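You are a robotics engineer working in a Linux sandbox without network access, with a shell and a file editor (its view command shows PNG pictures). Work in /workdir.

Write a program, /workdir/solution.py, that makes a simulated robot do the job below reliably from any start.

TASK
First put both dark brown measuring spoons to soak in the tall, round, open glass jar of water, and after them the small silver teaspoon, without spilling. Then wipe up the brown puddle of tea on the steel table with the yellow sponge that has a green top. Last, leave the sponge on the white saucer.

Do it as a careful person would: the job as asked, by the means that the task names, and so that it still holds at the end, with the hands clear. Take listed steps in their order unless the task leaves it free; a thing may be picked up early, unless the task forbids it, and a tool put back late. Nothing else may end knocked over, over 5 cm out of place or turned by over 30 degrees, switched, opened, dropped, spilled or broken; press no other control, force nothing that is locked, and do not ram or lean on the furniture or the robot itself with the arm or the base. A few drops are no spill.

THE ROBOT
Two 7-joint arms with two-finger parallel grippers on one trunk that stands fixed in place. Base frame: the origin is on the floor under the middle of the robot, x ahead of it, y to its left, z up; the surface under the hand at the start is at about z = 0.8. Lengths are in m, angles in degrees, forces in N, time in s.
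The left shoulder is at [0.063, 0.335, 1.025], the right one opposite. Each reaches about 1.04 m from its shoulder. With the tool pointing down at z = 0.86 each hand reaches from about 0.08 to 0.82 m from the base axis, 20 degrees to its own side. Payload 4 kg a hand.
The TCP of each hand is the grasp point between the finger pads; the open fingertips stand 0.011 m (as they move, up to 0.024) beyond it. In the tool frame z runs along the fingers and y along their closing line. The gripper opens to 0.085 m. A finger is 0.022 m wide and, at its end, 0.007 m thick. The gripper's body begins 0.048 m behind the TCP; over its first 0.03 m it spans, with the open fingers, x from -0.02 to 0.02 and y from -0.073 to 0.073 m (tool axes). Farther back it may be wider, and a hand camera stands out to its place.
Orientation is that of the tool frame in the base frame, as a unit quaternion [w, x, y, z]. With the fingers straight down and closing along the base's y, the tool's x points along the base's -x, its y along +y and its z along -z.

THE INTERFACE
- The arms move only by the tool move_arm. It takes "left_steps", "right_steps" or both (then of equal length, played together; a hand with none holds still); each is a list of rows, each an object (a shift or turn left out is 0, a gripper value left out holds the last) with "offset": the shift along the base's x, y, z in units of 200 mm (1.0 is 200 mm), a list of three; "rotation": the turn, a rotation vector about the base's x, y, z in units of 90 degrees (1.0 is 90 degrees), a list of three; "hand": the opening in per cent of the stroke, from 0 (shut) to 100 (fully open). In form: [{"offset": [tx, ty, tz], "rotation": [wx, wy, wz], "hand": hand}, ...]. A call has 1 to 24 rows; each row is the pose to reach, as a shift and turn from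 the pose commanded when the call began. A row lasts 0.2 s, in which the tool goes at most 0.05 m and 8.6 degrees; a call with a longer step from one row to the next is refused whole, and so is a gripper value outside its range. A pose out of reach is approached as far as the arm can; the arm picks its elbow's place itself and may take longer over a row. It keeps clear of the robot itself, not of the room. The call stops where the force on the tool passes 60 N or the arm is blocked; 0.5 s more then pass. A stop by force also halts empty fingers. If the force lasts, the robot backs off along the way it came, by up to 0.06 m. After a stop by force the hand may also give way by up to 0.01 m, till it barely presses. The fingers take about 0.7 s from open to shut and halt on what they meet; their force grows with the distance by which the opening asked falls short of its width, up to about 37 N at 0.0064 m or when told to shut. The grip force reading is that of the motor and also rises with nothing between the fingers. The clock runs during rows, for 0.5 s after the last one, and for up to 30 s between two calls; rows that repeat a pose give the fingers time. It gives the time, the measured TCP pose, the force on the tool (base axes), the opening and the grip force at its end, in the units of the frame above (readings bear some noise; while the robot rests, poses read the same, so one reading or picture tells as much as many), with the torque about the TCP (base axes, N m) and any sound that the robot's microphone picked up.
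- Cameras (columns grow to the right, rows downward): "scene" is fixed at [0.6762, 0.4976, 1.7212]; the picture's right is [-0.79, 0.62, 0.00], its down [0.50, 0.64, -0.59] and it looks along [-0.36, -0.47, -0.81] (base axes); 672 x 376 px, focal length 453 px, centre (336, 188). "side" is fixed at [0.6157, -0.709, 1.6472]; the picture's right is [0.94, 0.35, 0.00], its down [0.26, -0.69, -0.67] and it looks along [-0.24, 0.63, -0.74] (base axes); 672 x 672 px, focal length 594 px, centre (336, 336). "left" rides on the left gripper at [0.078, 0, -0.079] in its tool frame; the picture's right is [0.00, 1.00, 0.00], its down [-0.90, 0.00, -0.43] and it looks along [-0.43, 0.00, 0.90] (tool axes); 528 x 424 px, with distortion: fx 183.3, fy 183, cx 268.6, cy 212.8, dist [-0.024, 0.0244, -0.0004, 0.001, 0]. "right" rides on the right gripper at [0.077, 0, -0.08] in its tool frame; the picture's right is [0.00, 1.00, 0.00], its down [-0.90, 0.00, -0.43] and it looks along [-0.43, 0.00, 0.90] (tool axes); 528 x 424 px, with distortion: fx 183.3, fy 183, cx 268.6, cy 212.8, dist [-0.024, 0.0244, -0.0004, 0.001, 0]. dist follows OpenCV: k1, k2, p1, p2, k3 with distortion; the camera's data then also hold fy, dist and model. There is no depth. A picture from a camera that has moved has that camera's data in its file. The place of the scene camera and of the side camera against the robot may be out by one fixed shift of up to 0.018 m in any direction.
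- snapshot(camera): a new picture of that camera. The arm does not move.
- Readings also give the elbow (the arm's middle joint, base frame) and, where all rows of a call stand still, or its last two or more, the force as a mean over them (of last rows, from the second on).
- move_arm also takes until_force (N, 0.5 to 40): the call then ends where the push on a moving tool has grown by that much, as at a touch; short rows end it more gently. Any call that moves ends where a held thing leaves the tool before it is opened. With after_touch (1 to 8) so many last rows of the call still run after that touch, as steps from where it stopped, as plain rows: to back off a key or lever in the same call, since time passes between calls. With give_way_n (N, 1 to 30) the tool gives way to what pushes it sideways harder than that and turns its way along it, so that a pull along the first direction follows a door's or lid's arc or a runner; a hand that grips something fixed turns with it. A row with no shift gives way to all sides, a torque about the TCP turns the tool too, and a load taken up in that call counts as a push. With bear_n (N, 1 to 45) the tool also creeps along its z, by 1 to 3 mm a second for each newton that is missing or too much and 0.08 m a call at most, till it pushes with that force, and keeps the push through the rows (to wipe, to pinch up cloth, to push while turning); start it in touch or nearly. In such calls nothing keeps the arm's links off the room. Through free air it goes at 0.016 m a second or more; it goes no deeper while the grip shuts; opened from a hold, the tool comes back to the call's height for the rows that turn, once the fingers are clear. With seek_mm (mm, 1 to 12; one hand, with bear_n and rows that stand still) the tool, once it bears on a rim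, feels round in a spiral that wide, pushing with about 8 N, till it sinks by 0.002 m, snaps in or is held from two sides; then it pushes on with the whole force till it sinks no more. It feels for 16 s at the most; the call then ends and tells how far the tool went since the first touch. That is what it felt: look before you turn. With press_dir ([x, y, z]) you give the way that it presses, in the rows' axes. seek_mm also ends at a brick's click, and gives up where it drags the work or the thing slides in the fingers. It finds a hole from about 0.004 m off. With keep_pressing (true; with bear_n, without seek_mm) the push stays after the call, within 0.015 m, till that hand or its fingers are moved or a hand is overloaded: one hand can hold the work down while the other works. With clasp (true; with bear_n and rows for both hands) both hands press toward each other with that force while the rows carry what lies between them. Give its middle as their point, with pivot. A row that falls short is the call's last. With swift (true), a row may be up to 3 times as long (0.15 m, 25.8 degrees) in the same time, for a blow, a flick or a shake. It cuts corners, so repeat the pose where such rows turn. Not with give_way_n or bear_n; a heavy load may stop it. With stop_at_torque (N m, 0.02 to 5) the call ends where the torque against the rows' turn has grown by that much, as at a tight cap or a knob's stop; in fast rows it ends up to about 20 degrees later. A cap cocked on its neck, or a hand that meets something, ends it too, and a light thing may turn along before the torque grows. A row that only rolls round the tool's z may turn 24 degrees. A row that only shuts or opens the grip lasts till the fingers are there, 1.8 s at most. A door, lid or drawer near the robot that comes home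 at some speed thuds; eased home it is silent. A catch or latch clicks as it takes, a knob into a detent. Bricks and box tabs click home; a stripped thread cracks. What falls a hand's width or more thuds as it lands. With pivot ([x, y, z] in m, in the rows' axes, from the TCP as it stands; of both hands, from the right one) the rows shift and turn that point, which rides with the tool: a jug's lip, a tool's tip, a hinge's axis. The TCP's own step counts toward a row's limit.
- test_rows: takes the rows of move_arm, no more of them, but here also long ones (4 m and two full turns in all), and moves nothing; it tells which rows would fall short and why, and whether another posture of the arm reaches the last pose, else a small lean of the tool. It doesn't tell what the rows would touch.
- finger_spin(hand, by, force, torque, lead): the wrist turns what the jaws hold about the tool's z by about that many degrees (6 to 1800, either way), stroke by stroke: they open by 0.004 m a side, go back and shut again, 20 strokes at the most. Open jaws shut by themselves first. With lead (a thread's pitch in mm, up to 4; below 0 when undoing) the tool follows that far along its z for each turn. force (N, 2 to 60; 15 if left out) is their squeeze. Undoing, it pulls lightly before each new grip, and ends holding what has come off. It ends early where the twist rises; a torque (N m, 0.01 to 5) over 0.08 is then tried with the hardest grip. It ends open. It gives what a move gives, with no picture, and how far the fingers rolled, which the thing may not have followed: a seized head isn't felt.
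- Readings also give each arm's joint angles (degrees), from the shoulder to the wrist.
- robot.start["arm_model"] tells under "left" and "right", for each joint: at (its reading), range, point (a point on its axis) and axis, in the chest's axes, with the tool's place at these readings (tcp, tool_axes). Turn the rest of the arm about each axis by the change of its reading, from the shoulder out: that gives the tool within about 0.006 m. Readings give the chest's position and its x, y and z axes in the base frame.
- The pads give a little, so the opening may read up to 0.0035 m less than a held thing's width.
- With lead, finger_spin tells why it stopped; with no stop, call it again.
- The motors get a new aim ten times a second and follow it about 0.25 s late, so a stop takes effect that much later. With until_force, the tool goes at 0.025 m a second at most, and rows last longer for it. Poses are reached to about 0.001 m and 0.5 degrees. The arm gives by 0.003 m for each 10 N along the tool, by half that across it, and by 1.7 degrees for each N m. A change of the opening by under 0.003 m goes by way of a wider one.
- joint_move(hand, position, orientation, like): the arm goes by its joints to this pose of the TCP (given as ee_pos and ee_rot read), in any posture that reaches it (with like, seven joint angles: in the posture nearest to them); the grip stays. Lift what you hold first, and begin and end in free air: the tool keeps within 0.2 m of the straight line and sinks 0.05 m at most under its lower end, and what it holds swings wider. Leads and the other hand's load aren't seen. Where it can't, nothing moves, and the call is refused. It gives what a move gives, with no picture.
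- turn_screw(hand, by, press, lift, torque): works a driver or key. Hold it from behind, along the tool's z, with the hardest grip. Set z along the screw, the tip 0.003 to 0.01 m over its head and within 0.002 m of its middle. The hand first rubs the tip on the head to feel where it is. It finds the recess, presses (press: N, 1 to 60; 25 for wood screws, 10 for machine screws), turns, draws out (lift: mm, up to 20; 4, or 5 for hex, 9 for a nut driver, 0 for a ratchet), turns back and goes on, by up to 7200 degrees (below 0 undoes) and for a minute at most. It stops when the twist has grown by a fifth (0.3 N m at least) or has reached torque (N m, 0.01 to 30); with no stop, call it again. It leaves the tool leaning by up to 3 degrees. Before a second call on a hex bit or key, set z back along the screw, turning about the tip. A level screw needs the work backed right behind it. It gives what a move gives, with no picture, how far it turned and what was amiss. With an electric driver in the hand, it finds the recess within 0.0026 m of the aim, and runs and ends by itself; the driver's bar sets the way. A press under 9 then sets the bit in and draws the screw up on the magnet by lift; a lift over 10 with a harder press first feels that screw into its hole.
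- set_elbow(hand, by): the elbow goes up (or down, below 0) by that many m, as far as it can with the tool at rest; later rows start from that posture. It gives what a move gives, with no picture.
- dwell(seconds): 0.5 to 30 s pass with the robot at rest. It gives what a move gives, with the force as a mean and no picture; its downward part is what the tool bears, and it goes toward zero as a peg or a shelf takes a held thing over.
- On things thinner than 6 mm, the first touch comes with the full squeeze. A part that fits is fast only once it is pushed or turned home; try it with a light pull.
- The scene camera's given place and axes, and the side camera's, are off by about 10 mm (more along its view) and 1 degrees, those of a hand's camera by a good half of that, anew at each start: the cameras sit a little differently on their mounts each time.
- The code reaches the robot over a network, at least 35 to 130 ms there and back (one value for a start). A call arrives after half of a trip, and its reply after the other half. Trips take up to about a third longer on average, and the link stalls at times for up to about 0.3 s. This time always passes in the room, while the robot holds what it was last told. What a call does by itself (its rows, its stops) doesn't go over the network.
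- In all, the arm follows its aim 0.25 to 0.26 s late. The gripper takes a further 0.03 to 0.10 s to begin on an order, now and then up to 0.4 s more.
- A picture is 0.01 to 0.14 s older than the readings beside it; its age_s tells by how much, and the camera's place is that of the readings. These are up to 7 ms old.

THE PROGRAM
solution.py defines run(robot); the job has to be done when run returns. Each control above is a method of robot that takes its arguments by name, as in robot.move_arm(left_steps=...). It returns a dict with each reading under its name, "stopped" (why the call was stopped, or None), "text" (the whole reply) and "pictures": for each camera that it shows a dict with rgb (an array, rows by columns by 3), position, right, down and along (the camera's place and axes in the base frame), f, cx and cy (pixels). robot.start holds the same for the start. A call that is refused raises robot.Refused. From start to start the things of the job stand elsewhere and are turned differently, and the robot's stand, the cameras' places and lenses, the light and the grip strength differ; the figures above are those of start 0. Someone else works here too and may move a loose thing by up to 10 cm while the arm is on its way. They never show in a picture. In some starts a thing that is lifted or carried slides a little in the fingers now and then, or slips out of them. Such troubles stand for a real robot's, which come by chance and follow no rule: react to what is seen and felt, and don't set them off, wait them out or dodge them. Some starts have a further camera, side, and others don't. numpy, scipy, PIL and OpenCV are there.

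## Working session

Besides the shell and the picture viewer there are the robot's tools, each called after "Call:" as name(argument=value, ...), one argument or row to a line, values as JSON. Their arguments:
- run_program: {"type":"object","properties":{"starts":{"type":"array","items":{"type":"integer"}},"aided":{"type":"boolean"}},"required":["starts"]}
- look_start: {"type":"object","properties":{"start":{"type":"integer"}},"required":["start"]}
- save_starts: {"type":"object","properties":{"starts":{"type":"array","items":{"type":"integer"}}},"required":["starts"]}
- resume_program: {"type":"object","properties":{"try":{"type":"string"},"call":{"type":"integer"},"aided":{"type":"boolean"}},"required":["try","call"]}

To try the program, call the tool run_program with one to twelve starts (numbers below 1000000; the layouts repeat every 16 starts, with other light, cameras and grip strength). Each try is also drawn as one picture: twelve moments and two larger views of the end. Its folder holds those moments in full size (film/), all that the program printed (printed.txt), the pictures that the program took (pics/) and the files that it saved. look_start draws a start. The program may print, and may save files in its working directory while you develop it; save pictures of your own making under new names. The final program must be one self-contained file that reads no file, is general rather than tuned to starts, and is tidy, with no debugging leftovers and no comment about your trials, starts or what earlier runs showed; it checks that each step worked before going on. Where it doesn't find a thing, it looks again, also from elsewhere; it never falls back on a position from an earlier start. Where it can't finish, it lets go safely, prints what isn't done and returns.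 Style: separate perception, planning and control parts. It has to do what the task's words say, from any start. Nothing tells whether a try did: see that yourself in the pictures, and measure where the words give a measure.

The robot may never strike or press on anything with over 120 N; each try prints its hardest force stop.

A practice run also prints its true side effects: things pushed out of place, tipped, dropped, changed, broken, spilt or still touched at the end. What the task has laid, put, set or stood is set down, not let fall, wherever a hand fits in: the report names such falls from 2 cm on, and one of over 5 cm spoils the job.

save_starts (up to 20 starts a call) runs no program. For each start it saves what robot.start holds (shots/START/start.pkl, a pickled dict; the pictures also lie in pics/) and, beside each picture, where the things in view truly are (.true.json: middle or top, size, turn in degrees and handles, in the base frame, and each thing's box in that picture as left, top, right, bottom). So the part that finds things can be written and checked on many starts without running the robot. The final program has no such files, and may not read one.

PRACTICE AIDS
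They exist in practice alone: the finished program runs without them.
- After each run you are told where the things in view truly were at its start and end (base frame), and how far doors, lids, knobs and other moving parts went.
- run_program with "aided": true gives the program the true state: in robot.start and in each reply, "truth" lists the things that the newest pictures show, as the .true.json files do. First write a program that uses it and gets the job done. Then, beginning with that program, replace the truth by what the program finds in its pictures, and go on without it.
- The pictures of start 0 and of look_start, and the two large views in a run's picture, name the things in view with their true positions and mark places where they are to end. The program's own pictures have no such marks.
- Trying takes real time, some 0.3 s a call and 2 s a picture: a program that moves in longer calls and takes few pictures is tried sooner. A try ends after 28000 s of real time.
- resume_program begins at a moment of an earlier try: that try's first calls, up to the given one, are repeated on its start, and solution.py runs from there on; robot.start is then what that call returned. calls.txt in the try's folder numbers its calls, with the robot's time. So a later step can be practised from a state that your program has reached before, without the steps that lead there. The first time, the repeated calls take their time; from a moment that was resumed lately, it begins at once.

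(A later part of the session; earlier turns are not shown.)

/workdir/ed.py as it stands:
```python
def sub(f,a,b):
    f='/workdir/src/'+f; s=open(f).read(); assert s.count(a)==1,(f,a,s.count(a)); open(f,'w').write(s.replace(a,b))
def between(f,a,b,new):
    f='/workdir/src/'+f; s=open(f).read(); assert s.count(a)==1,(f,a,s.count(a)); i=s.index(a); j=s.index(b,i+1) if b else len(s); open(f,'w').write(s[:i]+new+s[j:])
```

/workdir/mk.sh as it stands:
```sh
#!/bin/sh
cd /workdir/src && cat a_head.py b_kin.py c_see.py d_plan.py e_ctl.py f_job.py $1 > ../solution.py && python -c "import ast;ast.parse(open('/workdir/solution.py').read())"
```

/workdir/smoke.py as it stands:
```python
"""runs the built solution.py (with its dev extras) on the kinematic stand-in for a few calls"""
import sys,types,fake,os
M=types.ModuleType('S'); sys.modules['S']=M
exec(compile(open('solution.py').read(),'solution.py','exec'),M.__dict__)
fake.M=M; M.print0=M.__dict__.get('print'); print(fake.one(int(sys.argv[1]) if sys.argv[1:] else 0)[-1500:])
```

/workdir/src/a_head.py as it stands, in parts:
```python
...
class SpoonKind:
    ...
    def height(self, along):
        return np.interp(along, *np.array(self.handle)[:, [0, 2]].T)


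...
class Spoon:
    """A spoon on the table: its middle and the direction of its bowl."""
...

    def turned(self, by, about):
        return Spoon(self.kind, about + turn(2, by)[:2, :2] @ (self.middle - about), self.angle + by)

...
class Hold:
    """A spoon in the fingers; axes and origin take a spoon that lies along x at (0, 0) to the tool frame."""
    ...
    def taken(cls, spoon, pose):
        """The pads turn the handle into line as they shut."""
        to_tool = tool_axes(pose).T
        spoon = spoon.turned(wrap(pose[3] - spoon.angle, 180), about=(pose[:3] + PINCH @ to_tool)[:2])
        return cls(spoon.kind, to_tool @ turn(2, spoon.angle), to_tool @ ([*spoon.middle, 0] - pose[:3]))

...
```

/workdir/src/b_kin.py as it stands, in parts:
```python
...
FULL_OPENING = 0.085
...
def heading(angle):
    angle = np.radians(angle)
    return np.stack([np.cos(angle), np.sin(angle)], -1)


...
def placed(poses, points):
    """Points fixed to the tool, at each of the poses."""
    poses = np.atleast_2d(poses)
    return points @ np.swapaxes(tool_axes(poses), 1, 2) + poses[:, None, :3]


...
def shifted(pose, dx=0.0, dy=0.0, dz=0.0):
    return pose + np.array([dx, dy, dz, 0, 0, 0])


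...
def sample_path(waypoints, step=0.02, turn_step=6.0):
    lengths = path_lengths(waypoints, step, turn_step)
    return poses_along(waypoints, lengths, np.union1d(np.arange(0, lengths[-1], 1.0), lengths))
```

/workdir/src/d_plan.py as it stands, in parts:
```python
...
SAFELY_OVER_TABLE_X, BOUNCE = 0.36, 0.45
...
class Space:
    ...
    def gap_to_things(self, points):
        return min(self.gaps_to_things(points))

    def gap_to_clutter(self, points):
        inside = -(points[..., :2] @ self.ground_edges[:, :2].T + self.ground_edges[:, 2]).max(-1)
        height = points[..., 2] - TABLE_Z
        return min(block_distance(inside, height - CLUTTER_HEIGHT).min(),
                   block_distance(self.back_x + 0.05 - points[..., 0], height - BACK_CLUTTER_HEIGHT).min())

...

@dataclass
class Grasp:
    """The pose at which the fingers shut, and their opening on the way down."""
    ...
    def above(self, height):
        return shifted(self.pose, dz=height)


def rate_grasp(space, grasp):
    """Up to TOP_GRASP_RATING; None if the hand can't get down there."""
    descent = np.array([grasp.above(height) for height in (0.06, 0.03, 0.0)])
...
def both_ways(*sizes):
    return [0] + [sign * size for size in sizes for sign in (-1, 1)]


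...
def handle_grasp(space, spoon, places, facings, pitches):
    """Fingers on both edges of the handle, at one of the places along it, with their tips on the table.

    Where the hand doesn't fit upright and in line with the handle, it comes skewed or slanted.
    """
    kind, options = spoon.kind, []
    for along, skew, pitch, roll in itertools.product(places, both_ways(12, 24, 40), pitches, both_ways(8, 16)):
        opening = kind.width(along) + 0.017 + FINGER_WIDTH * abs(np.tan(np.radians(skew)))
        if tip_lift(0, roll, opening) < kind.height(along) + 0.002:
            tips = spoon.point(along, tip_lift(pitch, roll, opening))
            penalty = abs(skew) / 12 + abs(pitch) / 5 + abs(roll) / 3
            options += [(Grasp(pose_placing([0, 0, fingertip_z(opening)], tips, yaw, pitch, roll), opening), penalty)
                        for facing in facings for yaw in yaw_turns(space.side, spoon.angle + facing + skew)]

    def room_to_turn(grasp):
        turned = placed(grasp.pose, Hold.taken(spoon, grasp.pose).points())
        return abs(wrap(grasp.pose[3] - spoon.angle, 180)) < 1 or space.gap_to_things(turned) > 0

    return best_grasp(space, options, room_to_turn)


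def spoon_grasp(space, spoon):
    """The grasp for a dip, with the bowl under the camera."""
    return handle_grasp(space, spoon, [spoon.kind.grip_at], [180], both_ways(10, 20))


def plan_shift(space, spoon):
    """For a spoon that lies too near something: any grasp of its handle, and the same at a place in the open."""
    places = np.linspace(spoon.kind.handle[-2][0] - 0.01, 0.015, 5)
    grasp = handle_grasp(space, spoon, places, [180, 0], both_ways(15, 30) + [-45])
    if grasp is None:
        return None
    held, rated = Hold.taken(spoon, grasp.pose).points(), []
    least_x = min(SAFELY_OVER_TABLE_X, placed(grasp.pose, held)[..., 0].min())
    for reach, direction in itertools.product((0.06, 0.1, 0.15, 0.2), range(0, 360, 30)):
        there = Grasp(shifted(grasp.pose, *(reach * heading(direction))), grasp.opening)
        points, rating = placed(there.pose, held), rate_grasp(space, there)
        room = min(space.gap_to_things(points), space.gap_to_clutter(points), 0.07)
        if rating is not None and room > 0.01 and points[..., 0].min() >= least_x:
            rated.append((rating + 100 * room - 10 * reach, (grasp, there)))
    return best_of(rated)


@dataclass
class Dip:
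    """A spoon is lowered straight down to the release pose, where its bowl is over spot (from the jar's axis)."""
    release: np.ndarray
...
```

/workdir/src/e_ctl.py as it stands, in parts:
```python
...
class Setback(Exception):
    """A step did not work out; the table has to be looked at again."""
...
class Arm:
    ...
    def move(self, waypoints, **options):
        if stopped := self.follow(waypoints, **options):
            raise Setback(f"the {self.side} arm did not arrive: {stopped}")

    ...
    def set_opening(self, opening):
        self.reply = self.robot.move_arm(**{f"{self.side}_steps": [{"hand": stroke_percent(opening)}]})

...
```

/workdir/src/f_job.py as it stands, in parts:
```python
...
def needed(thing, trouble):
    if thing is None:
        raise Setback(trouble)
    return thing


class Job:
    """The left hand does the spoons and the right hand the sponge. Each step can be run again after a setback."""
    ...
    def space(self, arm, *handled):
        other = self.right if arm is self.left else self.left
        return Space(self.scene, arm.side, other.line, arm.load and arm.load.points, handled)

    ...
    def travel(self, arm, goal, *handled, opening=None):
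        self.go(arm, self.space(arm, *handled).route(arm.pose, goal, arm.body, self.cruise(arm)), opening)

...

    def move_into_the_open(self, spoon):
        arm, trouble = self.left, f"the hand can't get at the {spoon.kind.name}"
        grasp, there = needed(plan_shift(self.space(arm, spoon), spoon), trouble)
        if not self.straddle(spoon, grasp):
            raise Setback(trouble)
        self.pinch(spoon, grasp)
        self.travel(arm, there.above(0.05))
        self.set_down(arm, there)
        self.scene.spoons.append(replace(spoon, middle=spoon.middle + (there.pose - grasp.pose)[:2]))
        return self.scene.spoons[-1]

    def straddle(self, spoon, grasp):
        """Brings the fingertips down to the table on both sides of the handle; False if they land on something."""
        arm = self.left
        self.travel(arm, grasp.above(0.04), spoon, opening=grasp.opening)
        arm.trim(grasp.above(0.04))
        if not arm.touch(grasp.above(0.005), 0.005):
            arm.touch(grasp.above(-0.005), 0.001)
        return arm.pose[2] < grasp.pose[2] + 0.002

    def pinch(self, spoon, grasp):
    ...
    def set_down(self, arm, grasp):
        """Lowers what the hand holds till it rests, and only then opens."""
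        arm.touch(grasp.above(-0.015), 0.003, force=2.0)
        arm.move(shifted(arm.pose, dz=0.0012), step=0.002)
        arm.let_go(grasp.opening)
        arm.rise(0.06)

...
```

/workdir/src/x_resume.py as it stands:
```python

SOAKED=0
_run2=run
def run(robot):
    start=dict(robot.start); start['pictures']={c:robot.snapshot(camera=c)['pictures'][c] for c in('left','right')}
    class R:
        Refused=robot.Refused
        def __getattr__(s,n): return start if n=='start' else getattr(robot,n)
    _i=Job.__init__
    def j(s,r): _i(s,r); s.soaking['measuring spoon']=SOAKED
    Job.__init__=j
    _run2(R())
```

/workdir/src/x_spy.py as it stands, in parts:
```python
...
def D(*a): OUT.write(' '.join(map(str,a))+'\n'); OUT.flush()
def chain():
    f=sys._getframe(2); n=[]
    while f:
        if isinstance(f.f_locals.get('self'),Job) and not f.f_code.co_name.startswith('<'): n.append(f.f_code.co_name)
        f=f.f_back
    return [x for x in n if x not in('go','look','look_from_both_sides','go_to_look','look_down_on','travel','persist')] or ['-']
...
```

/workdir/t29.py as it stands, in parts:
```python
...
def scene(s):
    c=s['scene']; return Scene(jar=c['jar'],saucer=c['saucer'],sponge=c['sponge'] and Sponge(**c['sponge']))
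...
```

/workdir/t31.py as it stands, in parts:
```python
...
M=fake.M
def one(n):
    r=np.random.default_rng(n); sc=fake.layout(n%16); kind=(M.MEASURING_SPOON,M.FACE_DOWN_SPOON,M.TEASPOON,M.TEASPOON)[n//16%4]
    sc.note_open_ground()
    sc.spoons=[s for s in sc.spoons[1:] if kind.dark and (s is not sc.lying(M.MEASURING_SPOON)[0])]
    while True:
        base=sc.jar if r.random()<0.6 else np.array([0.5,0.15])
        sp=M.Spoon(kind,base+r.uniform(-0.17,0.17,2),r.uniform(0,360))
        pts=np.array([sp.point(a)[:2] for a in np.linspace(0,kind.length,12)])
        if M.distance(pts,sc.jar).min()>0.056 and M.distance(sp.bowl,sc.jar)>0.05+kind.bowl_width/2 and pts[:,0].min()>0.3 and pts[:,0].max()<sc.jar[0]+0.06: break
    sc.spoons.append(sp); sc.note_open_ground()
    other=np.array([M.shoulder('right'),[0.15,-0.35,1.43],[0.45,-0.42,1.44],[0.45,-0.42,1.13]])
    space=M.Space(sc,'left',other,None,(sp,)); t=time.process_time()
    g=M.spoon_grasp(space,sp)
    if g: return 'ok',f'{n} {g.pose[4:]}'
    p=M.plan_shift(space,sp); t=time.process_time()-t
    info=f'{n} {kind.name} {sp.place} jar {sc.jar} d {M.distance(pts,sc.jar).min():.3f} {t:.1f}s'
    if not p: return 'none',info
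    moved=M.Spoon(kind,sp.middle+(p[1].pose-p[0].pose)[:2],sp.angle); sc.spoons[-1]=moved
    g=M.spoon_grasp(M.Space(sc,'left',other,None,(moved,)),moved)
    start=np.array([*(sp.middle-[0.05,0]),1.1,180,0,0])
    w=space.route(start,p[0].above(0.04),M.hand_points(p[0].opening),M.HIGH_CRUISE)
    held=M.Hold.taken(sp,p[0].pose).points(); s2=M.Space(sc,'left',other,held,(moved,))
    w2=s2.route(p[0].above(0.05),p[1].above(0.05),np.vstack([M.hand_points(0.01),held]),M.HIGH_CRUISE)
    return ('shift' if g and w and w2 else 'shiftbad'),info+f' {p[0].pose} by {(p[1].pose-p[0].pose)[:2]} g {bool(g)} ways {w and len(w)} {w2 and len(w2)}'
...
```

```bash
cd /workdir; grep -vE "sweep|park|locate" runs/022_start52/dbg.txt | sed -n '5,175p' | sed -E "s/, \('glass.*//; s/ q\[[^]]*\]//" | cut -c1-210; grep -E "truth" runs/022_start52/dbg.txt | grep -oE "\('measu[^)]*\)" | uniq | tail -12
```

```text
    possible_spoons [[1.999, measuring spoon down[0.4668 0.209  0.7998]], [1.806, measuring spoon down[ 0.5148  0.1793 92.4423]], [0.767, measuring spoon down[0.4393 0.2094 0.9068]], [0.591, measuring spoon dow
    possible_spoons [[1.912, teaspoon[  0.4229   0.3706 347.1935]], [0.440, teaspoon[  0.2049  -0.2535 277.9367]]] (10.4s)
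    find_puddle (766, 2) mean [ 0.6882 -0.0744] (0.7s)
   179.1 look_at_spoon  l  9   p[0.4156, 0.253, 0.9602] F[-0.7, 0.0, 1.2] w0.0848 g0.0  
  pic 9 left look_at_spoon
    truth [('measu', [0.514, 0.18, 0.814], 93.0, 180)
   181.2 look_at_spoon  l  7   p[0.3768, 0.2114, 0.9599] F[0.1, 0.7, 0.2] w0.0848 g0.1  
  pic 10 left look_at_spoon
    truth [('measu', [0.514, 0.18, 0.814], 93.0, 180)
    possible_spoons [[1.882, measuring spoon down[0.4685 0.2084 1.0146]], [1.604, measuring spoon down[ 0.5154  0.1789 92.7165]], [0.529, measuring spoon down[ 0.5147  0.1313 86.7014]], [0.438, measuring spoon 
    find_spoons [measuring spoon down[0.4685 0.2084 1.0146], measuring spoon down[ 0.5154  0.1789 92.7165]] (3.2s)
    spoon_grasp Grasp(pose=array([ 0.3975, 0.2071, 0.8226, 181.0146, 0. , 0. ]), opening=np.float64(0.035695652173913045)) (0.0s)
   186.5 straddle       l  7   p[0.3983, 0.2072, 0.8623] F[-0.1, -0.2, -0.1] w0.0362 g0.0  
   188.9 straddle       l  9 U p[0.3971, 0.2073, 0.8282] F[-1.1, 0.1, 0.6] w0.0362 g0.1  
   191.2 straddle       l 13 U p[0.3982, 0.2082, 0.8229] F[-0.1, 0.2, -0.1] w0.0362 g0.0 stopped in row 9 (left hand): the force on the tool changed by as much as was as 
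  pic 11 left pick_spoon
    truth [('measu', [0.514, 0.18, 0.814], 93.0, 180)
    still_there True (0.1s)
   192.5 pinch          l  3   p[0.3976, 0.207, 0.824] F[1.3, -0.2, -0.3] w0.0362 g0.1  
   194.1 pinch          l  1   p[0.3977, 0.2069, 0.8242] F[0.8, -0.5, 0.8] w0.0201 g21.8  
   195.8 pinch          l  6   p[0.3976, 0.2086, 0.8744] F[0.3, 0.1, 0.2] w0.0201 g21.7  
    plan_dip Dip(release=array([ 0.6027, 0.0355, 0.9763, 280. , 70.337 , 0. ]), spot=array([-0.0028, 0.0158]), bowl_z=np.float64(0.8322601673818508)) (1.4s)
   201.3 dip_spoon      l 15   p[0.4672, 0.1491, 1.0798] F[-0.4, -0.1, -0.6] w0.0201 g22.1  
   204.9 dip_spoon      l 15   p[0.6029, 0.0357, 1.1784] F[-0.3, 0.7, -0.1] w0.0201 g21.2  
   207.6 dip_spoon      r 10   p[0.4744, -0.1237, 1.1189] F[0.2, 0.5, -0.2] w0.0855 g0.1  
  pic 12 right jar_has_moved
    truth [('measu', [0.731, 0.056, 0.811], -59.0, 180)
    still_there True (0.1s)
  pic 13 left dip_spoon
    truth [('measu', [0.731, 0.056, 0.811], -59.0, 180)
    find_hold hold bowl[ 0.1452 -0.0001  0.0251] end[-0.0247  0.0001  0.0195] ang 88.1 (1.6s)
    plan_dip Dip(release=array([ 0.6028, 0.0354, 0.975 , 280. , 68.1303, 0. ]), spot=array([-0.0028, 0.0158]), bowl_z=np.float64(0.8308703577437234)) (1.4s)
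   212.0 dip_spoon      l  3   p[0.6027, 0.0349, 1.1799] F[1.0, -0.2, -0.1] w0.0201 g21.8  
   213.7 dip_spoon      r  5   p[0.4896, -0.1432, 1.1058] F[-0.1, 1.3, 0.3] w0.0855 g0.0  
  pic 14 right jar_has_moved
    truth [('measu', [0.731, 0.056, 0.811], -59.0, 180)
    still_there True (0.1s)
  pic 15 left dip_spoon
    truth [('measu', [0.731, 0.056, 0.811], -59.0, 180)
    find_hold hold bowl[ 0.1452 -0.0001  0.025 ] end[-0.0247  0.0001  0.0194] ang 88.1 (1.5s)
   219.2 dip_spoon      l 16 U p[0.6032, 0.0345, 1.111] F[0.1, 0.5, 0.2] w0.0201 g21.6  
   222.9 dip_spoon      l 16 U p[0.6023, 0.0356, 1.043] F[0.8, -0.4, -0.1] w0.0201 g22.0  
   226.7 dip_spoon      l 16 U p[0.6027, 0.0352, 0.9761] F[0.1, 0.2, -0.1] w0.0201 g21.8  
  pic 16 right jar_has_moved
    truth [('measu', [0.731, 0.056, 0.811], -59.0, 180)
    still_there True (0.1s)
   227.8 dip_spoon      l  1   p[0.6027, 0.0352, 0.9761] F[-0.2, 0.1, -0.6] w0.029 g0.0  
   229.9 dip_spoon      l  8   p[0.6017, 0.0353, 1.0549] F[-0.8, 0.7, 0.6] w0.029 g0.1  
   235.6 look_into_jar  l 12   p[0.5743, 0.0575, 1.0826] F[0.3, -0.4, 0.3] w0.029 g0.1  
   238.6 look_into_jar  l 12   p[0.5445, 0.0781, 1.0905] F[-0.4, 0.2, -0.9] w0.029 g0.1  
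  pic 17 left look_into_jar
    truth [('measu', [0.731, 0.056, 0.811], -59.0, 180)
   240.1 look_into_jar  l  4   p[0.5093, 0.0185, 1.0899] F[0.0, -0.1, 0.1] w0.029 g0.1  
  pic 18 left look_into_jar
    truth [('measu', [0.731, 0.056, 0.811], -59.0, 180)
    find_jar [0.6002 0.0501] (0.5s)
    find_standing [[[-0.008 0.028 0.821 ] [ 0.012 -0.048 0.9717]]] (3.9s)
   249.0 look_at_spoon  l 19   p[0.5384, 0.1471, 0.96] F[-0.6, -0.1, -1.1] w0.029 g0.1  
  pic 19 left look_at_spoon
    truth [('measu', [0.731, 0.056, 0.811], -59.0, 180)
   252.9 look_at_spoon  l 16   p[0.4441, 0.0905, 0.9596] F[-0.1, 0.5, -0.4] w0.029 g0.1  
  pic 20 left look_at_spoon
    truth [('measu', [0.731, 0.056, 0.811], -59.0, 180)
    possible_spoons [] (3.2s)
    find_spoons [] (3.2s)
SETBACK the measuring spoon is not where it was
   260.4 look_at_spoon  l 15   p[0.5689, 0.1489, 0.9708] F[-0.7, 0.5, 0.4] w0.029 g0.1  
   263.9 look_at_spoon  l 15   p[0.6884, 0.1255, 0.9606] F[-0.8, 0.4, -0.5] w0.029 g0.0  
  pic 21 left look_at_spoon
    truth [('measu', [0.731, 0.056, 0.811], -59.0, 180)
   269.4 look_at_spoon  l 18   p[0.4729, 0.0435, 0.9505] F[-0.5, -0.6, 1.2] w0.029 g0.0  
   273.5 look_at_spoon  l 18   p[0.5605, -0.0711, 0.9454] F[0.0, -0.2, -0.1] w0.029 g0.2  
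  pic 22 left look_at_spoon
    truth [('measu', [0.731, 0.056, 0.811], -59.0, 180)
    possible_spoons [[1.665, measuring spoon down[  0.7312   0.0563 301.5101]]] (2.9s)
    find_spoons [measuring spoon down[  0.7312   0.0563 301.5101]] (2.9s)
    spoon_grasp Grasp(pose=array([ 0.6947, 0.1218, 0.8275, 121.5101, -10. , 8. ]), opening=np.float64(0.035695652173913045)) (0.3s)
   282.0 straddle       l 20   p[0.6942, 0.122, 0.8671] F[0.6, 1.1, 0.1] w0.0359 g0.0  
   284.4 straddle       l  9 U p[0.6949, 0.1219, 0.8337] F[-0.3, 0.5, -0.2] w0.0359 g0.1  
   286.9 straddle       l 14 U p[0.695, 0.1227, 0.8274] F[0.9, 1.0, -0.2] w0.0359 g0.0 stopped in row 10 (left hand): the force on the tool changed by as much as was a 
  pic 23 left pick_spoon
    truth [('measu', [0.731, 0.056, 0.811], -59.0, 180)
    still_there True (0.1s)
   288.2 pinch          l  3   p[0.6946, 0.1216, 0.8285] F[0.5, 0.3, 0.2] w0.0359 g0.1  
   289.3 pinch          l  1   p[0.6948, 0.1216, 0.8283] F[-0.1, 0.6, 0.5] w0.0002 g17.9  
   290.6 pinch          l  1   p[0.6948, 0.1216, 0.8282] F[-0.1, 0.7, 0.5] w0.0362 g0.0  
SETBACK the fingers missed the measuring spoon
   292.1 clear_hands    l  5   p[0.695, 0.122, 0.8685] F[0.3, 0.1, 0.3] w0.0362 g0.0  
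    find_jar [0.5994 0.0506] (2.3s)
    find_saucer [ 0.4561 -0.2022] (2.3s)
    find_sponge Sponge(middle=array([0.3933, 0.0579]), angle=np.float64(37.2792120368677), bottom_z=0.8) (4.1s)
    possible_spoons [[2.084, measuring spoon down[  0.7269   0.0545 305.0281]]] (11.6s)
    possible_spoons [[1.839, teaspoon[  0.4227   0.3697 348.3564]]] (7.4s)
   351.7 look_into_jar  l 11   p[0.5539, 0.0954, 1.0892] F[-0.4, -0.9, 0.4] w0.0847 g0.0  
  pic 31 left look_into_jar
    truth [('measu', [0.728, 0.053, 0.811], -55.0, 180)
   353.4 look_into_jar  l  5   p[0.4908, 0.0134, 1.0912] F[-0.5, 0.0, -0.2] w0.0847 g0.0  
  pic 32 left look_into_jar
    truth [('measu', [0.728, 0.053, 0.811], -55.0, 180)
    find_jar [0.5999 0.0501] (0.6s)
    find_standing [[[-0.008 0.028 0.821 ] [ 0.012 -0.048 0.9717]]] (4.2s)
   363.2 look_at_spoon  l 19   p[0.7337, 0.1413, 0.9449] F[0.4, 0.6, 0.7] w0.0847 g0.0  
  pic 33 left look_at_spoon
    truth [('measu', [0.728, 0.053, 0.811], -55.0, 180)
   365.9 look_at_spoon  l  9   p[0.6877, 0.1178, 0.9609] F[-0.3, 0.4, -0.4] w0.0847 g0.2  
  pic 34 left look_at_spoon
    truth [('measu', [0.728, 0.053, 0.811], -55.0, 180)
    possible_spoons [[1.833, measuring spoon down[  0.7279   0.0543 305.2084]]] (2.6s)
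    find_spoons [measuring spoon down[  0.7279   0.0543 305.2084]] (2.6s)
    spoon_grasp None (0.4s)
    plan_shift None (1.8s)
SETBACK the hand can't get at the measuring spoon
   372.3 clear_hands    l  5   p[0.6883, 0.1175, 0.9992] F[-0.3, 0.0, 0.0] w0.0847 g0.0  
    find_jar [0.6 0.0498] (2.3s)
    find_saucer [ 0.4553 -0.2011] (2.5s)
    find_sponge Sponge(middle=array([0.3927, 0.0576]), angle=np.float64(36.72145061728395), bottom_z=0.8) (4.4s)
    possible_spoons [[1.974, measuring spoon down[  0.7284   0.0534 304.9834]], [0.615, measuring spoon[ 0.2225  0.2316 85.6963]]] (9.7s)
    possible_spoons [[1.952, teaspoon[  0.4227   0.37   348.2161]], [0.412, teaspoon[  0.2028  -0.2517 281.7562]]] (7.0s)
   429.7 look_into_jar  l 11   p[0.5318, 0.0858, 1.0907] F[0.5, -0.6, 0.7] w0.0847 g0.1  
  pic 42 left look_into_jar
    truth [('measu', [0.728, 0.053, 0.811], -55.0, 180)
   431.4 look_into_jar  l  5   p[0.5127, 0.0052, 1.0898] F[0.2, -0.5, 0.2] w0.0847 g0.0  
  pic 43 left look_into_jar
    truth [('measu', [0.728, 0.053, 0.811], -55.0, 180)
    find_jar [0.5999 0.0505] (0.4s)
    find_standing [[[-0.004 0.024 0.821 ] [ 0.012 -0.052 0.9722]]] (4.5s)
   440.4 look_at_spoon  l 17   p[0.7251, 0.161, 0.9467] F[-0.9, 0.2, 1.3] w0.0847 g0.1  
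  pic 44 left look_at_spoon
    truth [('measu', [0.728, 0.053, 0.811], -55.0, 180)
   443.8 look_at_spoon  l 11   p[0.7088, 0.0904, 0.9777] F[-1.2, 0.5, -0.4] w0.0847 g0.0  
  pic 45 left look_at_spoon
    truth [('measu', [0.728, 0.053, 0.811], -55.0, 180)
    possible_spoons [[1.906, measuring spoon down[  0.728    0.0537 305.1038]]] (2.7s)
    find_spoons [measuring spoon down[  0.728    0.0537 305.1038]] (2.7s)
    spoon_grasp None (0.3s)
    plan_shift [Grasp(pose=array([ 0.7435, 0.0338, 0.8252, 113.1038, -15. , 0. ]), opening=np.float64(0.030376244356740488)), Grasp(pose=array([ 0.7435, -0.0262, 0.8252, 113.1038, -15. , 0. ]), opening=np.float
   452.9 straddle       l 16   p[0.5354, -0.0536, 1.0296] F[-0.2, 0.5, 0.6] w0.03 g0.0  
   456.7 straddle       l 16   p[0.7444, 0.0351, 0.867] F[-0.2, 0.9, -0.3] w0.03 g0.0  
   457.9 straddle       l  3   p[0.7436, 0.0332, 0.8659] F[0.2, -0.3, -0.6] w0.03 g0.0  
   460.4 straddle       l 10 U p[0.7431, 0.0333, 0.8298] F[0.5, 0.4, -0.4] w0.03 g0.1  
   462.9 straddle       l 12 U p[0.744, 0.0338, 0.8255] F[0.1, 0.0, 0.2] w0.03 g0.1 stopped in row 9 (left hand): the force on the tool changed by as much as was as 
   464.0 pinch          l  3   p[0.7441, 0.0338, 0.8256] F[0.3, -0.4, -0.4] w0.03 g0.2  
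   465.2 pinch          l  1   p[0.7437, 0.0329, 0.8272] F[0.6, 0.1, 1.1] w0.0089 g21.7  
   467.0 pinch          l  6   p[0.7436, 0.0327, 0.8758] F[0.8, 0.5, 0.4] w0.0089 g21.5  
   468.5 move_into_the_ l  4   p[0.7432, -0.0257, 0.874] F[-0.2, 0.7, 0.0] w0.0089 g21.3  
   471.7 set_down       l 13 U p[0.7437, -0.0246, 0.8437] F[0.2, 0.5, -0.6] w0.0089 g21.9  
   473.8 set_down       l 13 U p[0.7436, -0.0263, 0.8269] F[-1.1, 0.5, 0.4] w0.0089 g21.9 stopped in row 8 (left hand): the force on the tool changed by as much as was as 
   474.9 set_down       l  3   p[0.7429, -0.0272, 0.8279] F[-0.9, -0.6, -0.5] w0.0089 g21.5  
   475.9 set_down       l  1   p[0.743, -0.0272, 0.8281] F[0.3, -0.5, 0.4] w0.0306 g0.0  
   477.9 set_down       l  7   p[0.7428, -0.0268, 0.8888] F[-0.5, 0.5, 0.7] w0.0303 g0.1  
   480.9 look_at_spoon  l 10   p[0.7182, 0.0817, 1.0049] F[0.3, 0.9, 0.6] w0.0303 g0.0  
  pic 46 left look_at_spoon
    truth [('measu', [0.732, -0.004, 0.811], -64.0, 180)
   484.8 look_at_spoon  l 13   p[0.6908, -0.076, 0.9359] F[0.2, -0.6, -0.4] w0.0305 g0.0  
  pic 47 left look_at_spoon
    truth [('measu', [0.732, -0.004, 0.811], -64.0, 180)
    possible_spoons [[1.953, measuring spoon down[  0.7321  -0.0031 296.2008]], [0.649, measuring spoon down[  0.7226   0.0158 296.1269]]] (2.6s)
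    find_spoons [measuring spoon down[  0.7321  -0.0031 296.2008]] (2.6s)
    spoon_grasp None (0.4s)
    plan_shift [Grasp(pose=array([ 0.7431, -0.0255, 0.8255, 116.2008, -15. , 0. ]), opening=np.float64(0.0257)), Grasp(pose=array([ 0.5699, -0.1255, 0.8255, 116.2008, -15. , 0. ]), opening=np.float64(0.0257))] 
   492.9 straddle       l 15   p[0.7436, -0.0249, 0.8644] F[-1.0, 0.9, -0.3] w0.0264 g0.0  
   495.2 straddle       l  9 U p[0.7428, -0.0259, 0.8296] F[-0.1, -0.6, -0.1] w0.0259 g0.1  
   497.7 straddle       l 12 U p[0.7433, -0.0262, 0.8258] F[-0.3, 0.2, 0.3] w0.0266 g0.0 stopped in row 10 (left hand): the force on the tool changed by as much as was a 
   498.9 pinch          l  3   p[0.7435, -0.0261, 0.8268] F[0.8, 0.0, -0.4] w0.0266 g0.0  
   500.0 pinch          l  1   p[0.7436, -0.026, 0.8268] F[0.5, 0.2, -0.3] w0.0091 g22.1  
   501.8 pinch          l  6   p[0.7421, -0.0264, 0.8762] F[0.7, 0.5, -0.2] w0.0091 g22.2  
   509.1 move_into_the_ l 20   p[0.5495, 0.1872, 0.9965] F[0.2, 0.5, -1.0] w0.0091 g21.6  
   513.7 move_into_the_ l 20   p[0.5692, -0.1232, 0.8736] F[0.9, 0.0, -0.5] w0.0091 g21.9  
   516.8 set_down       l 13 U p[0.5699, -0.1261, 0.8434] F[0.1, 0.6, -0.9] w0.0091 g21.5  
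   519.1 set_down       l 13 U p[0.57, -0.126, 0.8268] F[0.3, 0.2, -0.1] w0.0091 g22.4 stopped in row 9 (left hand): the force on the tool changed by as much as was as 
   520.2 set_down       l  3   p[0.5692, -0.1257, 0.8279] F[0.4, -1.0, 0.8] w0.0091 g21.5  
('measu', [0.587, 0.038, 0.917], 115.0, 114)
('measu', [0.606, 0.052, 0.895], 103.0, 115)
('measu', [0.587, 0.038, 0.917], 115.0, 114)
('measu', [0.606, 0.052, 0.895], 103.0, 115)
('measu', [0.587, 0.038, 0.917], 115.0, 114)
('measu', [0.606, 0.052, 0.895], 103.0, 115)
('measu', [0.587, 0.038, 0.917], 115.0, 114)
('measu', [0.606, 0.052, 0.895], 103.0, 115)
('measu', [0.587, 0.038, 0.917], 115.0, 114)
('measu', [0.606, 0.052, 0.895], 103.0, 115)
('measu', [0.587, 0.038, 0.917], 115.0, 114)
('measu', [0.606, 0.052, 0.895], 103.0, 115)
```

```bash
cd /workdir; grep -vE "sweep|park|locate" runs/022_start52/dbg.txt | sed -n '176,260p' | sed -E "s/, \('glass.*//; s/ q\[[^]]*\]//" | grep -E "grasp|shift|pinch|SETB|truth|hold|plan_dip" | uniq | cut -c1-200; awk '$2>430 && $2<442' runs/021_start51/calls.txt | tail -2
```

```text
    truth [('measu', [0.558, -0.104, 0.811], -64.0, 180)
    spoon_grasp Grasp(pose=array([ 0.5279, -0.0421, 0.8236, 103.9758, 10. , 0. ]), opening=np.float64(0.04037189653065353)) (0.2s)
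    truth [('measu', [0.558, -0.104, 0.811], -64.0, 180)
   541.0 pinch          l  3   p[0.5271, -0.0422, 0.824] F[0.0, 0.4, 0.5] w0.0399 g0.0  
   542.1 pinch          l  1   p[0.5285, -0.0426, 0.8281] F[1.8, 0.2, 6.8] w0.0 g12.3  
   543.7 pinch          l  1   p[0.5285, -0.0426, 0.8283] F[-0.3, 0.2, -0.8] w0.0407 g0.1  
SETBACK the fingers missed the measuring spoon
    truth [('measu', [0.544, -0.109, 0.811], -66.0, 180)
    spoon_grasp Grasp(pose=array([ 0.517 , -0.0474, 0.8241, 113.9954, 10. , 0. ]), opening=np.float64(0.035695652173913045)) (0.1s)
    truth [('measu', [0.544, -0.109, 0.811], -66.0, 180)
   633.6 pinch          l  3   p[0.5172, -0.0479, 0.8246] F[0.3, 0.1, 0.0] w0.035 g0.0  
   634.6 pinch          l  1   p[0.517, -0.0485, 0.8256] F[-0.5, -1.1, 1.5] w0.0191 g21.9  
   636.4 pinch          l  6   p[0.5176, -0.0482, 0.8763] F[0.1, -0.6, -0.4] w0.0191 g21.9  
    plan_dip Dip(release=array([ 0.5802, 0.0442, 0.9912, 270. , 92.337 , 0. ]), spot=array([-0.02 , -0.008]), bowl_z=np.float64(0.8475450311567216)) (1.5s)
    truth [('measu', [0.579, 0.039, 1.112], 92.0, 98)
    find_hold hold bowl[0.1442 0.0005 0.0041] end[-0.0245  0.      0.0251] ang 97.1 (1.7s)
    plan_dip Dip(release=array([ 0.5797, 0.0441, 0.9883, 270. , 89.0987, 0. ]), spot=array([-0.02 , -0.008]), bowl_z=np.float64(0.8441316979234105)) (1.5s)
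    truth [('measu', [0.58, 0.042, 1.11], 91.0, 101)
    find_hold hold bowl[0.1445 0.0006 0.0037] end[-0.0242 -0.      0.0249] ang 97.1 (1.2s)
    truth [('measu', [0.58, 0.042, 0.92], 91.0, 101)
    truth [('measu', [0.584, 0.036, 0.898], 109.0, 106)
187 438.3 s move_arm
188 440.7 s joint_move
```

```bash
cd /workdir; python - <<'E'
from ed import *
sub('d_plan.py','< kind.height(along) + 0.002:','< kind.height(along) - 0.0015:')
between('d_plan.py','def plan_shift(space, spoon):','@dataclass\nclass Dip','''def plan_shift(space, spoon):
    """For a spoon that lies too near something: any grasp of its handle, and a shift (x, y) into the open; or None."""
    places = np.linspace(spoon.kind.handle[-2][0] - 0.01, 0.015, 5)
    grasp = handle_grasp(space, spoon, places, [180, 0], both_ways(15, 30) + [-45])
    if grasp is None:
        return None
    points = placed(grasp.pose, Hold.taken(spoon, grasp.pose).points())
    least_x = min(SAFELY_OVER_TABLE_X, points[..., 0].min())
    rated = []
    for reach, direction in itertools.product((0.06, 0.1, 0.15, 0.2), range(0, 360, 30)):
        shift = reach * heading(direction)
        moved, rating = points + [*shift, 0], rate_grasp(space, grasp.moved(shift))
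        room = min(space.gap_to_things(moved), space.gap_to_clutter(moved), 0.07)
        if rating is not None and room > 0.01 and moved[..., 0].min() >= least_x:
            rated.append((rating + 100 * room - 10 * reach, shift))
    rated.sort(key=lambda entry: -entry[0])
    return next(((grasp, shift) for _, shift in rated[:12] if spoon_grasp(space, spoon.moved(shift))), None)


''')
sub('d_plan.py','''        return shifted(self.pose, dz=height)
''','''        return shifted(self.pose, dz=height)

    def moved(self, shift):
        return Grasp(shifted(self.pose, *shift), self.opening)
''')
sub('a_head.py','''    def turned(self, by, about):
''','''    def moved(self, shift):
        return Spoon(self.kind, self.middle + shift, self.angle)

    def turned(self, by, about):
''')
between('f_job.py','    def move_into_the_open(self, spoon):','    def straddle(','''    def move_into_the_open(self, spoon):
        arm, trouble = self.left, f"the hand can't get at the {spoon.kind.name}"
        grasp, shift = needed(plan_shift(self.space(arm, spoon), spoon), trouble)
        if not self.straddle(spoon, grasp):
            raise Setback(trouble)
        self.pinch(spoon, grasp)
        self.travel(arm, grasp.moved(shift).above(0.05))
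        self.set_down(arm, grasp.moved(shift))
        self.scene.spoons.append(spoon.moved(shift))
        return self.scene.spoons[-1]

''')
s=open('t31.py').read().replace("    moved=M.Spoon(kind,sp.middle+(p[1].pose","    p=(p[0],p[0].moved(p[1])); moved=M.Spoon(kind,sp.middle+(p[1].pose"); open('t31.py','w').write(s)
E
time python t31.py 192 | grep -v "^shift "; sed -i 's/^SOAKED=0/SOAKED=2/' src/x_resume.py; ./mk.sh "x_spy.py x_resume.py"
```

```text
Counter({'ok': 158, 'shift': 26, 'none': 8})
none 1 measuring spoon [  0.476   0.098 147.312] jar [ 0.502 -0.013] d 0.080 9.9s
none 33 teaspoon [ 0.525  0.126 91.53 ] jar [ 0.502 -0.013] d 0.073 7.8s
none 65 measuring spoon [  0.499   0.107 308.369] jar [ 0.502 -0.013] d 0.072 7.8s
none 68 measuring spoon [  0.39    0.036 269.663] jar [0.6  0.05] d 0.210 10.0s
none 81 measuring spoon [  0.404   0.127 219.767] jar [ 0.502 -0.013] d 0.170 3.2s
none 132 measuring spoon [  0.537   0.163 338.618] jar [0.6  0.05] d 0.082 7.4s
none 154 measuring spoon [  0.405   0.118 353.041] jar [0.581 0.08 ] d 0.086 2.7s
none 182 teaspoon [  0.557   0.28  107.213] jar [0.619 0.288] d 0.062 7.6s
real	1m2.967s
user	1m55.313s
sys	0m0.368s
```

Call:
resume_program(
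  try="021_start51",
  call=188,
  aided=true,
)

```text
start 51: the program ran to its end; ended at 637 s after 86 calls; force stops 0; side effects: none; picture: runs/023_start51/film.png
truly, at the start (base frame, m): measuring spoon middle [0.423, 0.149, 0.803], turned 0.0 degrees; glass storage jar middle [0.695, 0.229, 0.882], turned 52.0 degrees; measuring spoon middle [0.42, 0.078, 0.803], turned 0.0 degrees; teaspoon middle [0.461, 0.465, 0.807], turned -108.0 degrees; sponge middle [0.466, -0.032, 0.816]; saucer middle [0.444, -0.228, 0.81], turned 109.0 degrees
truly, at the end (base frame, m): measuring spoon middle [0.688, 0.226, 0.895], turned 112.0 degrees; glass storage jar middle [0.695, 0.229, 0.882], turned 52.0 degrees; measuring spoon middle [0.723, 0.212, 0.896], turned 98.0 degrees; teaspoon middle [0.689, 0.239, 0.862], turned 35.0 degrees; sponge middle [0.444, -0.229, 0.827]; saucer middle [0.444, -0.228, 0.81], turned 109.0 degrees; soaking tub middle [0.457, 0.655, 0.847], turned -89.0 degrees; rock sugar tub middle [0.7, -0.61, 0.835], turned -87.0 degrees
truly, parts that move: front handle of the herb box turns from 0 (shut) to 95 (open) degrees: 0 at the start, 0 to 0 on the way, 0 at the end; front handle of the first large storage box turns from 0 (shut) to 95 (open) degrees: 0 at the start, 0 to 0 on the way, 0 at the end
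The job is done.
t 636.7
```

```bash
cd /workdir; grep -vE "sweep|park|locate" runs/023_start51/dbg.txt | sed -E "s/ q\[[^]]*\]//; s/truth.*\('teasp/truth ('teasp/; s/, \('spong.*//" | grep -E "grasp|shift|pinch|SETB|truth|hold|plan_dip" | uniq | cut -c1-200 | head -20
```

```text
    truth ('teasp', [0.397, 0.409, 0.808], -56.0, 176)
    spoon_grasp Grasp(pose=array([ 0.3887, 0.4219, 0.8235, 124.5916, 0. , 0. ]), opening=np.float64(0.023933333333333334)) (0.0s)
    truth ('teasp', [0.397, 0.409, 0.808], -56.0, 176)
   512.6 pinch          l  3   p[0.3888, 0.4215, 0.8252] F[0.8, 0.0, -0.4] w0.0238 g0.0  
   513.8 pinch          l  1   p[0.3889, 0.4215, 0.8252] F[0.7, -0.1, 0.0] w0.0073 g38.8  
   515.6 pinch          l  6   p[0.3894, 0.4219, 0.8758] F[0.2, -0.1, -0.1] w0.0073 g38.1  
    plan_dip Dip(release=array([ 0.6732, 0.237 , 0.9781, 310. , 74.5255, 0. ]), spot=array([-0.0246, 0.0107]), bowl_z=np.float64(0.9153079441408126)) (1.1s)
    truth ('teasp', [0.681, 0.227, 1.079], 130.0, 103)
    find_hold hold bowl[ 0.0626 -0.0002  0.0219] end[-0.055   0.004   0.0147] ang 86.5 (1.6s)
    plan_dip Dip(release=array([ 0.6936, 0.2317, 0.9744, 310. , 66.4752, 0. ]), spot=array([-0.0051, 0.0061]), bowl_z=np.float64(0.908287490049337)) (1.8s)
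    truth ('teasp', [0.701, 0.224, 1.081], 130.0, 111)
    find_hold hold bowl[0.0629 0.0001 0.0219] end[-0.0547  0.0043  0.0147] ang 86.5 (1.4s)
    truth ('teasp', [0.7, 0.224, 0.954], 130.0, 111)
    truth ('teasp', [0.689, 0.239, 0.862], 35.0, 116)
    saucer_grasp Grasp(pose=array([ 0.446 , -0.2281, 0.8383, -30. , 0. , 0. ]), opening=0.085) (0.0s)
    sponge_grasp Grasp(pose=array([ 0.4661, -0.032 , 0.8283, -160.3502, 0. , 0. ]), opening=0.085) (1.6s)
    truth ('teasp', [0.689, 0.239, 0.862], 35.0, 116)
    saucer_grasp Grasp(pose=array([ 0.4446, -0.2288, 0.8383, -210. , 0. , 0. ]), opening=0.085) (0.0s)
    truth ('teasp', [0.689, 0.239, 0.862], 35.0, 116)
```

```bash
cd /workdir; cat > src/x_drop.py <<'E'


_go=Job.go
def go(s,arm,way,opening=None):
    if arm.load and way is not None and chain0() in('dip_spoon','wipe','wipe_up','leave_sponge_on_saucer'):
        name=next((k for k,v in s.last_load.items() if v is arm.load),'sponge')
        left=s.__dict__.setdefault('drops',{'teaspoon':1,'measuring spoon':2,'sponge':2})
        path=sample_path([arm.pose,*way]); rng=np.random.default_rng(int(arm.reply['time']*100))
        if left[name] and len(path)>(15 if arm is s.left else 4) and rng.random()<(0.8 if arm is s.left else 0.45):
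            left[name]-=1
            f=rng.uniform(0.1,0.9)
            arm.move(path[1:int(f*len(path))+2]); D('TESTDROP',name,round(f,2),arm.pose)
            arm.set_opening(0.04 if arm is s.left else FULL_OPENING); arm.set_opening(0); arm.load=None
            raise Setback('test drop of the '+name)
    return _go(s,arm,way,opening)
def chain0(): return chain()[0]
Job.go=go
E
./mk.sh "x_spy.py x_drop.py"; python smoke.py 0 | cut -c1-200 | grep -E "Setb|done|Err"; grep -E "TESTDROP" dbg.txt | head
```

```text
  Setback: test drop of the measuring spoon.
  Setback: test drop of the measuring spoon.
  Setback: test drop of the teaspoon.
  Setback: test drop of the sponge.
  Setback: test drop of the sponge.
  The job is done.
TESTDROP measuring spoon 0.47 [  0.4888   0.1895   1.106  217.4372  20.2903  -0.    ]
TESTDROP measuring spoon 0.68 [  0.5859   0.1562   1.1466 279.3393  28.5183  -0.    ]
TESTDROP teaspoon 0.23 [  0.4123   0.2491   1.0208 242.       0.       0.    ]
TESTDROP sponge 0.55 [  0.4713  -0.1538   0.88   -67.2195  -0.       0.    ]
TESTDROP sponge 0.69 [  0.6189  -0.1581   0.9878 -45.      12.       0.    ]
```

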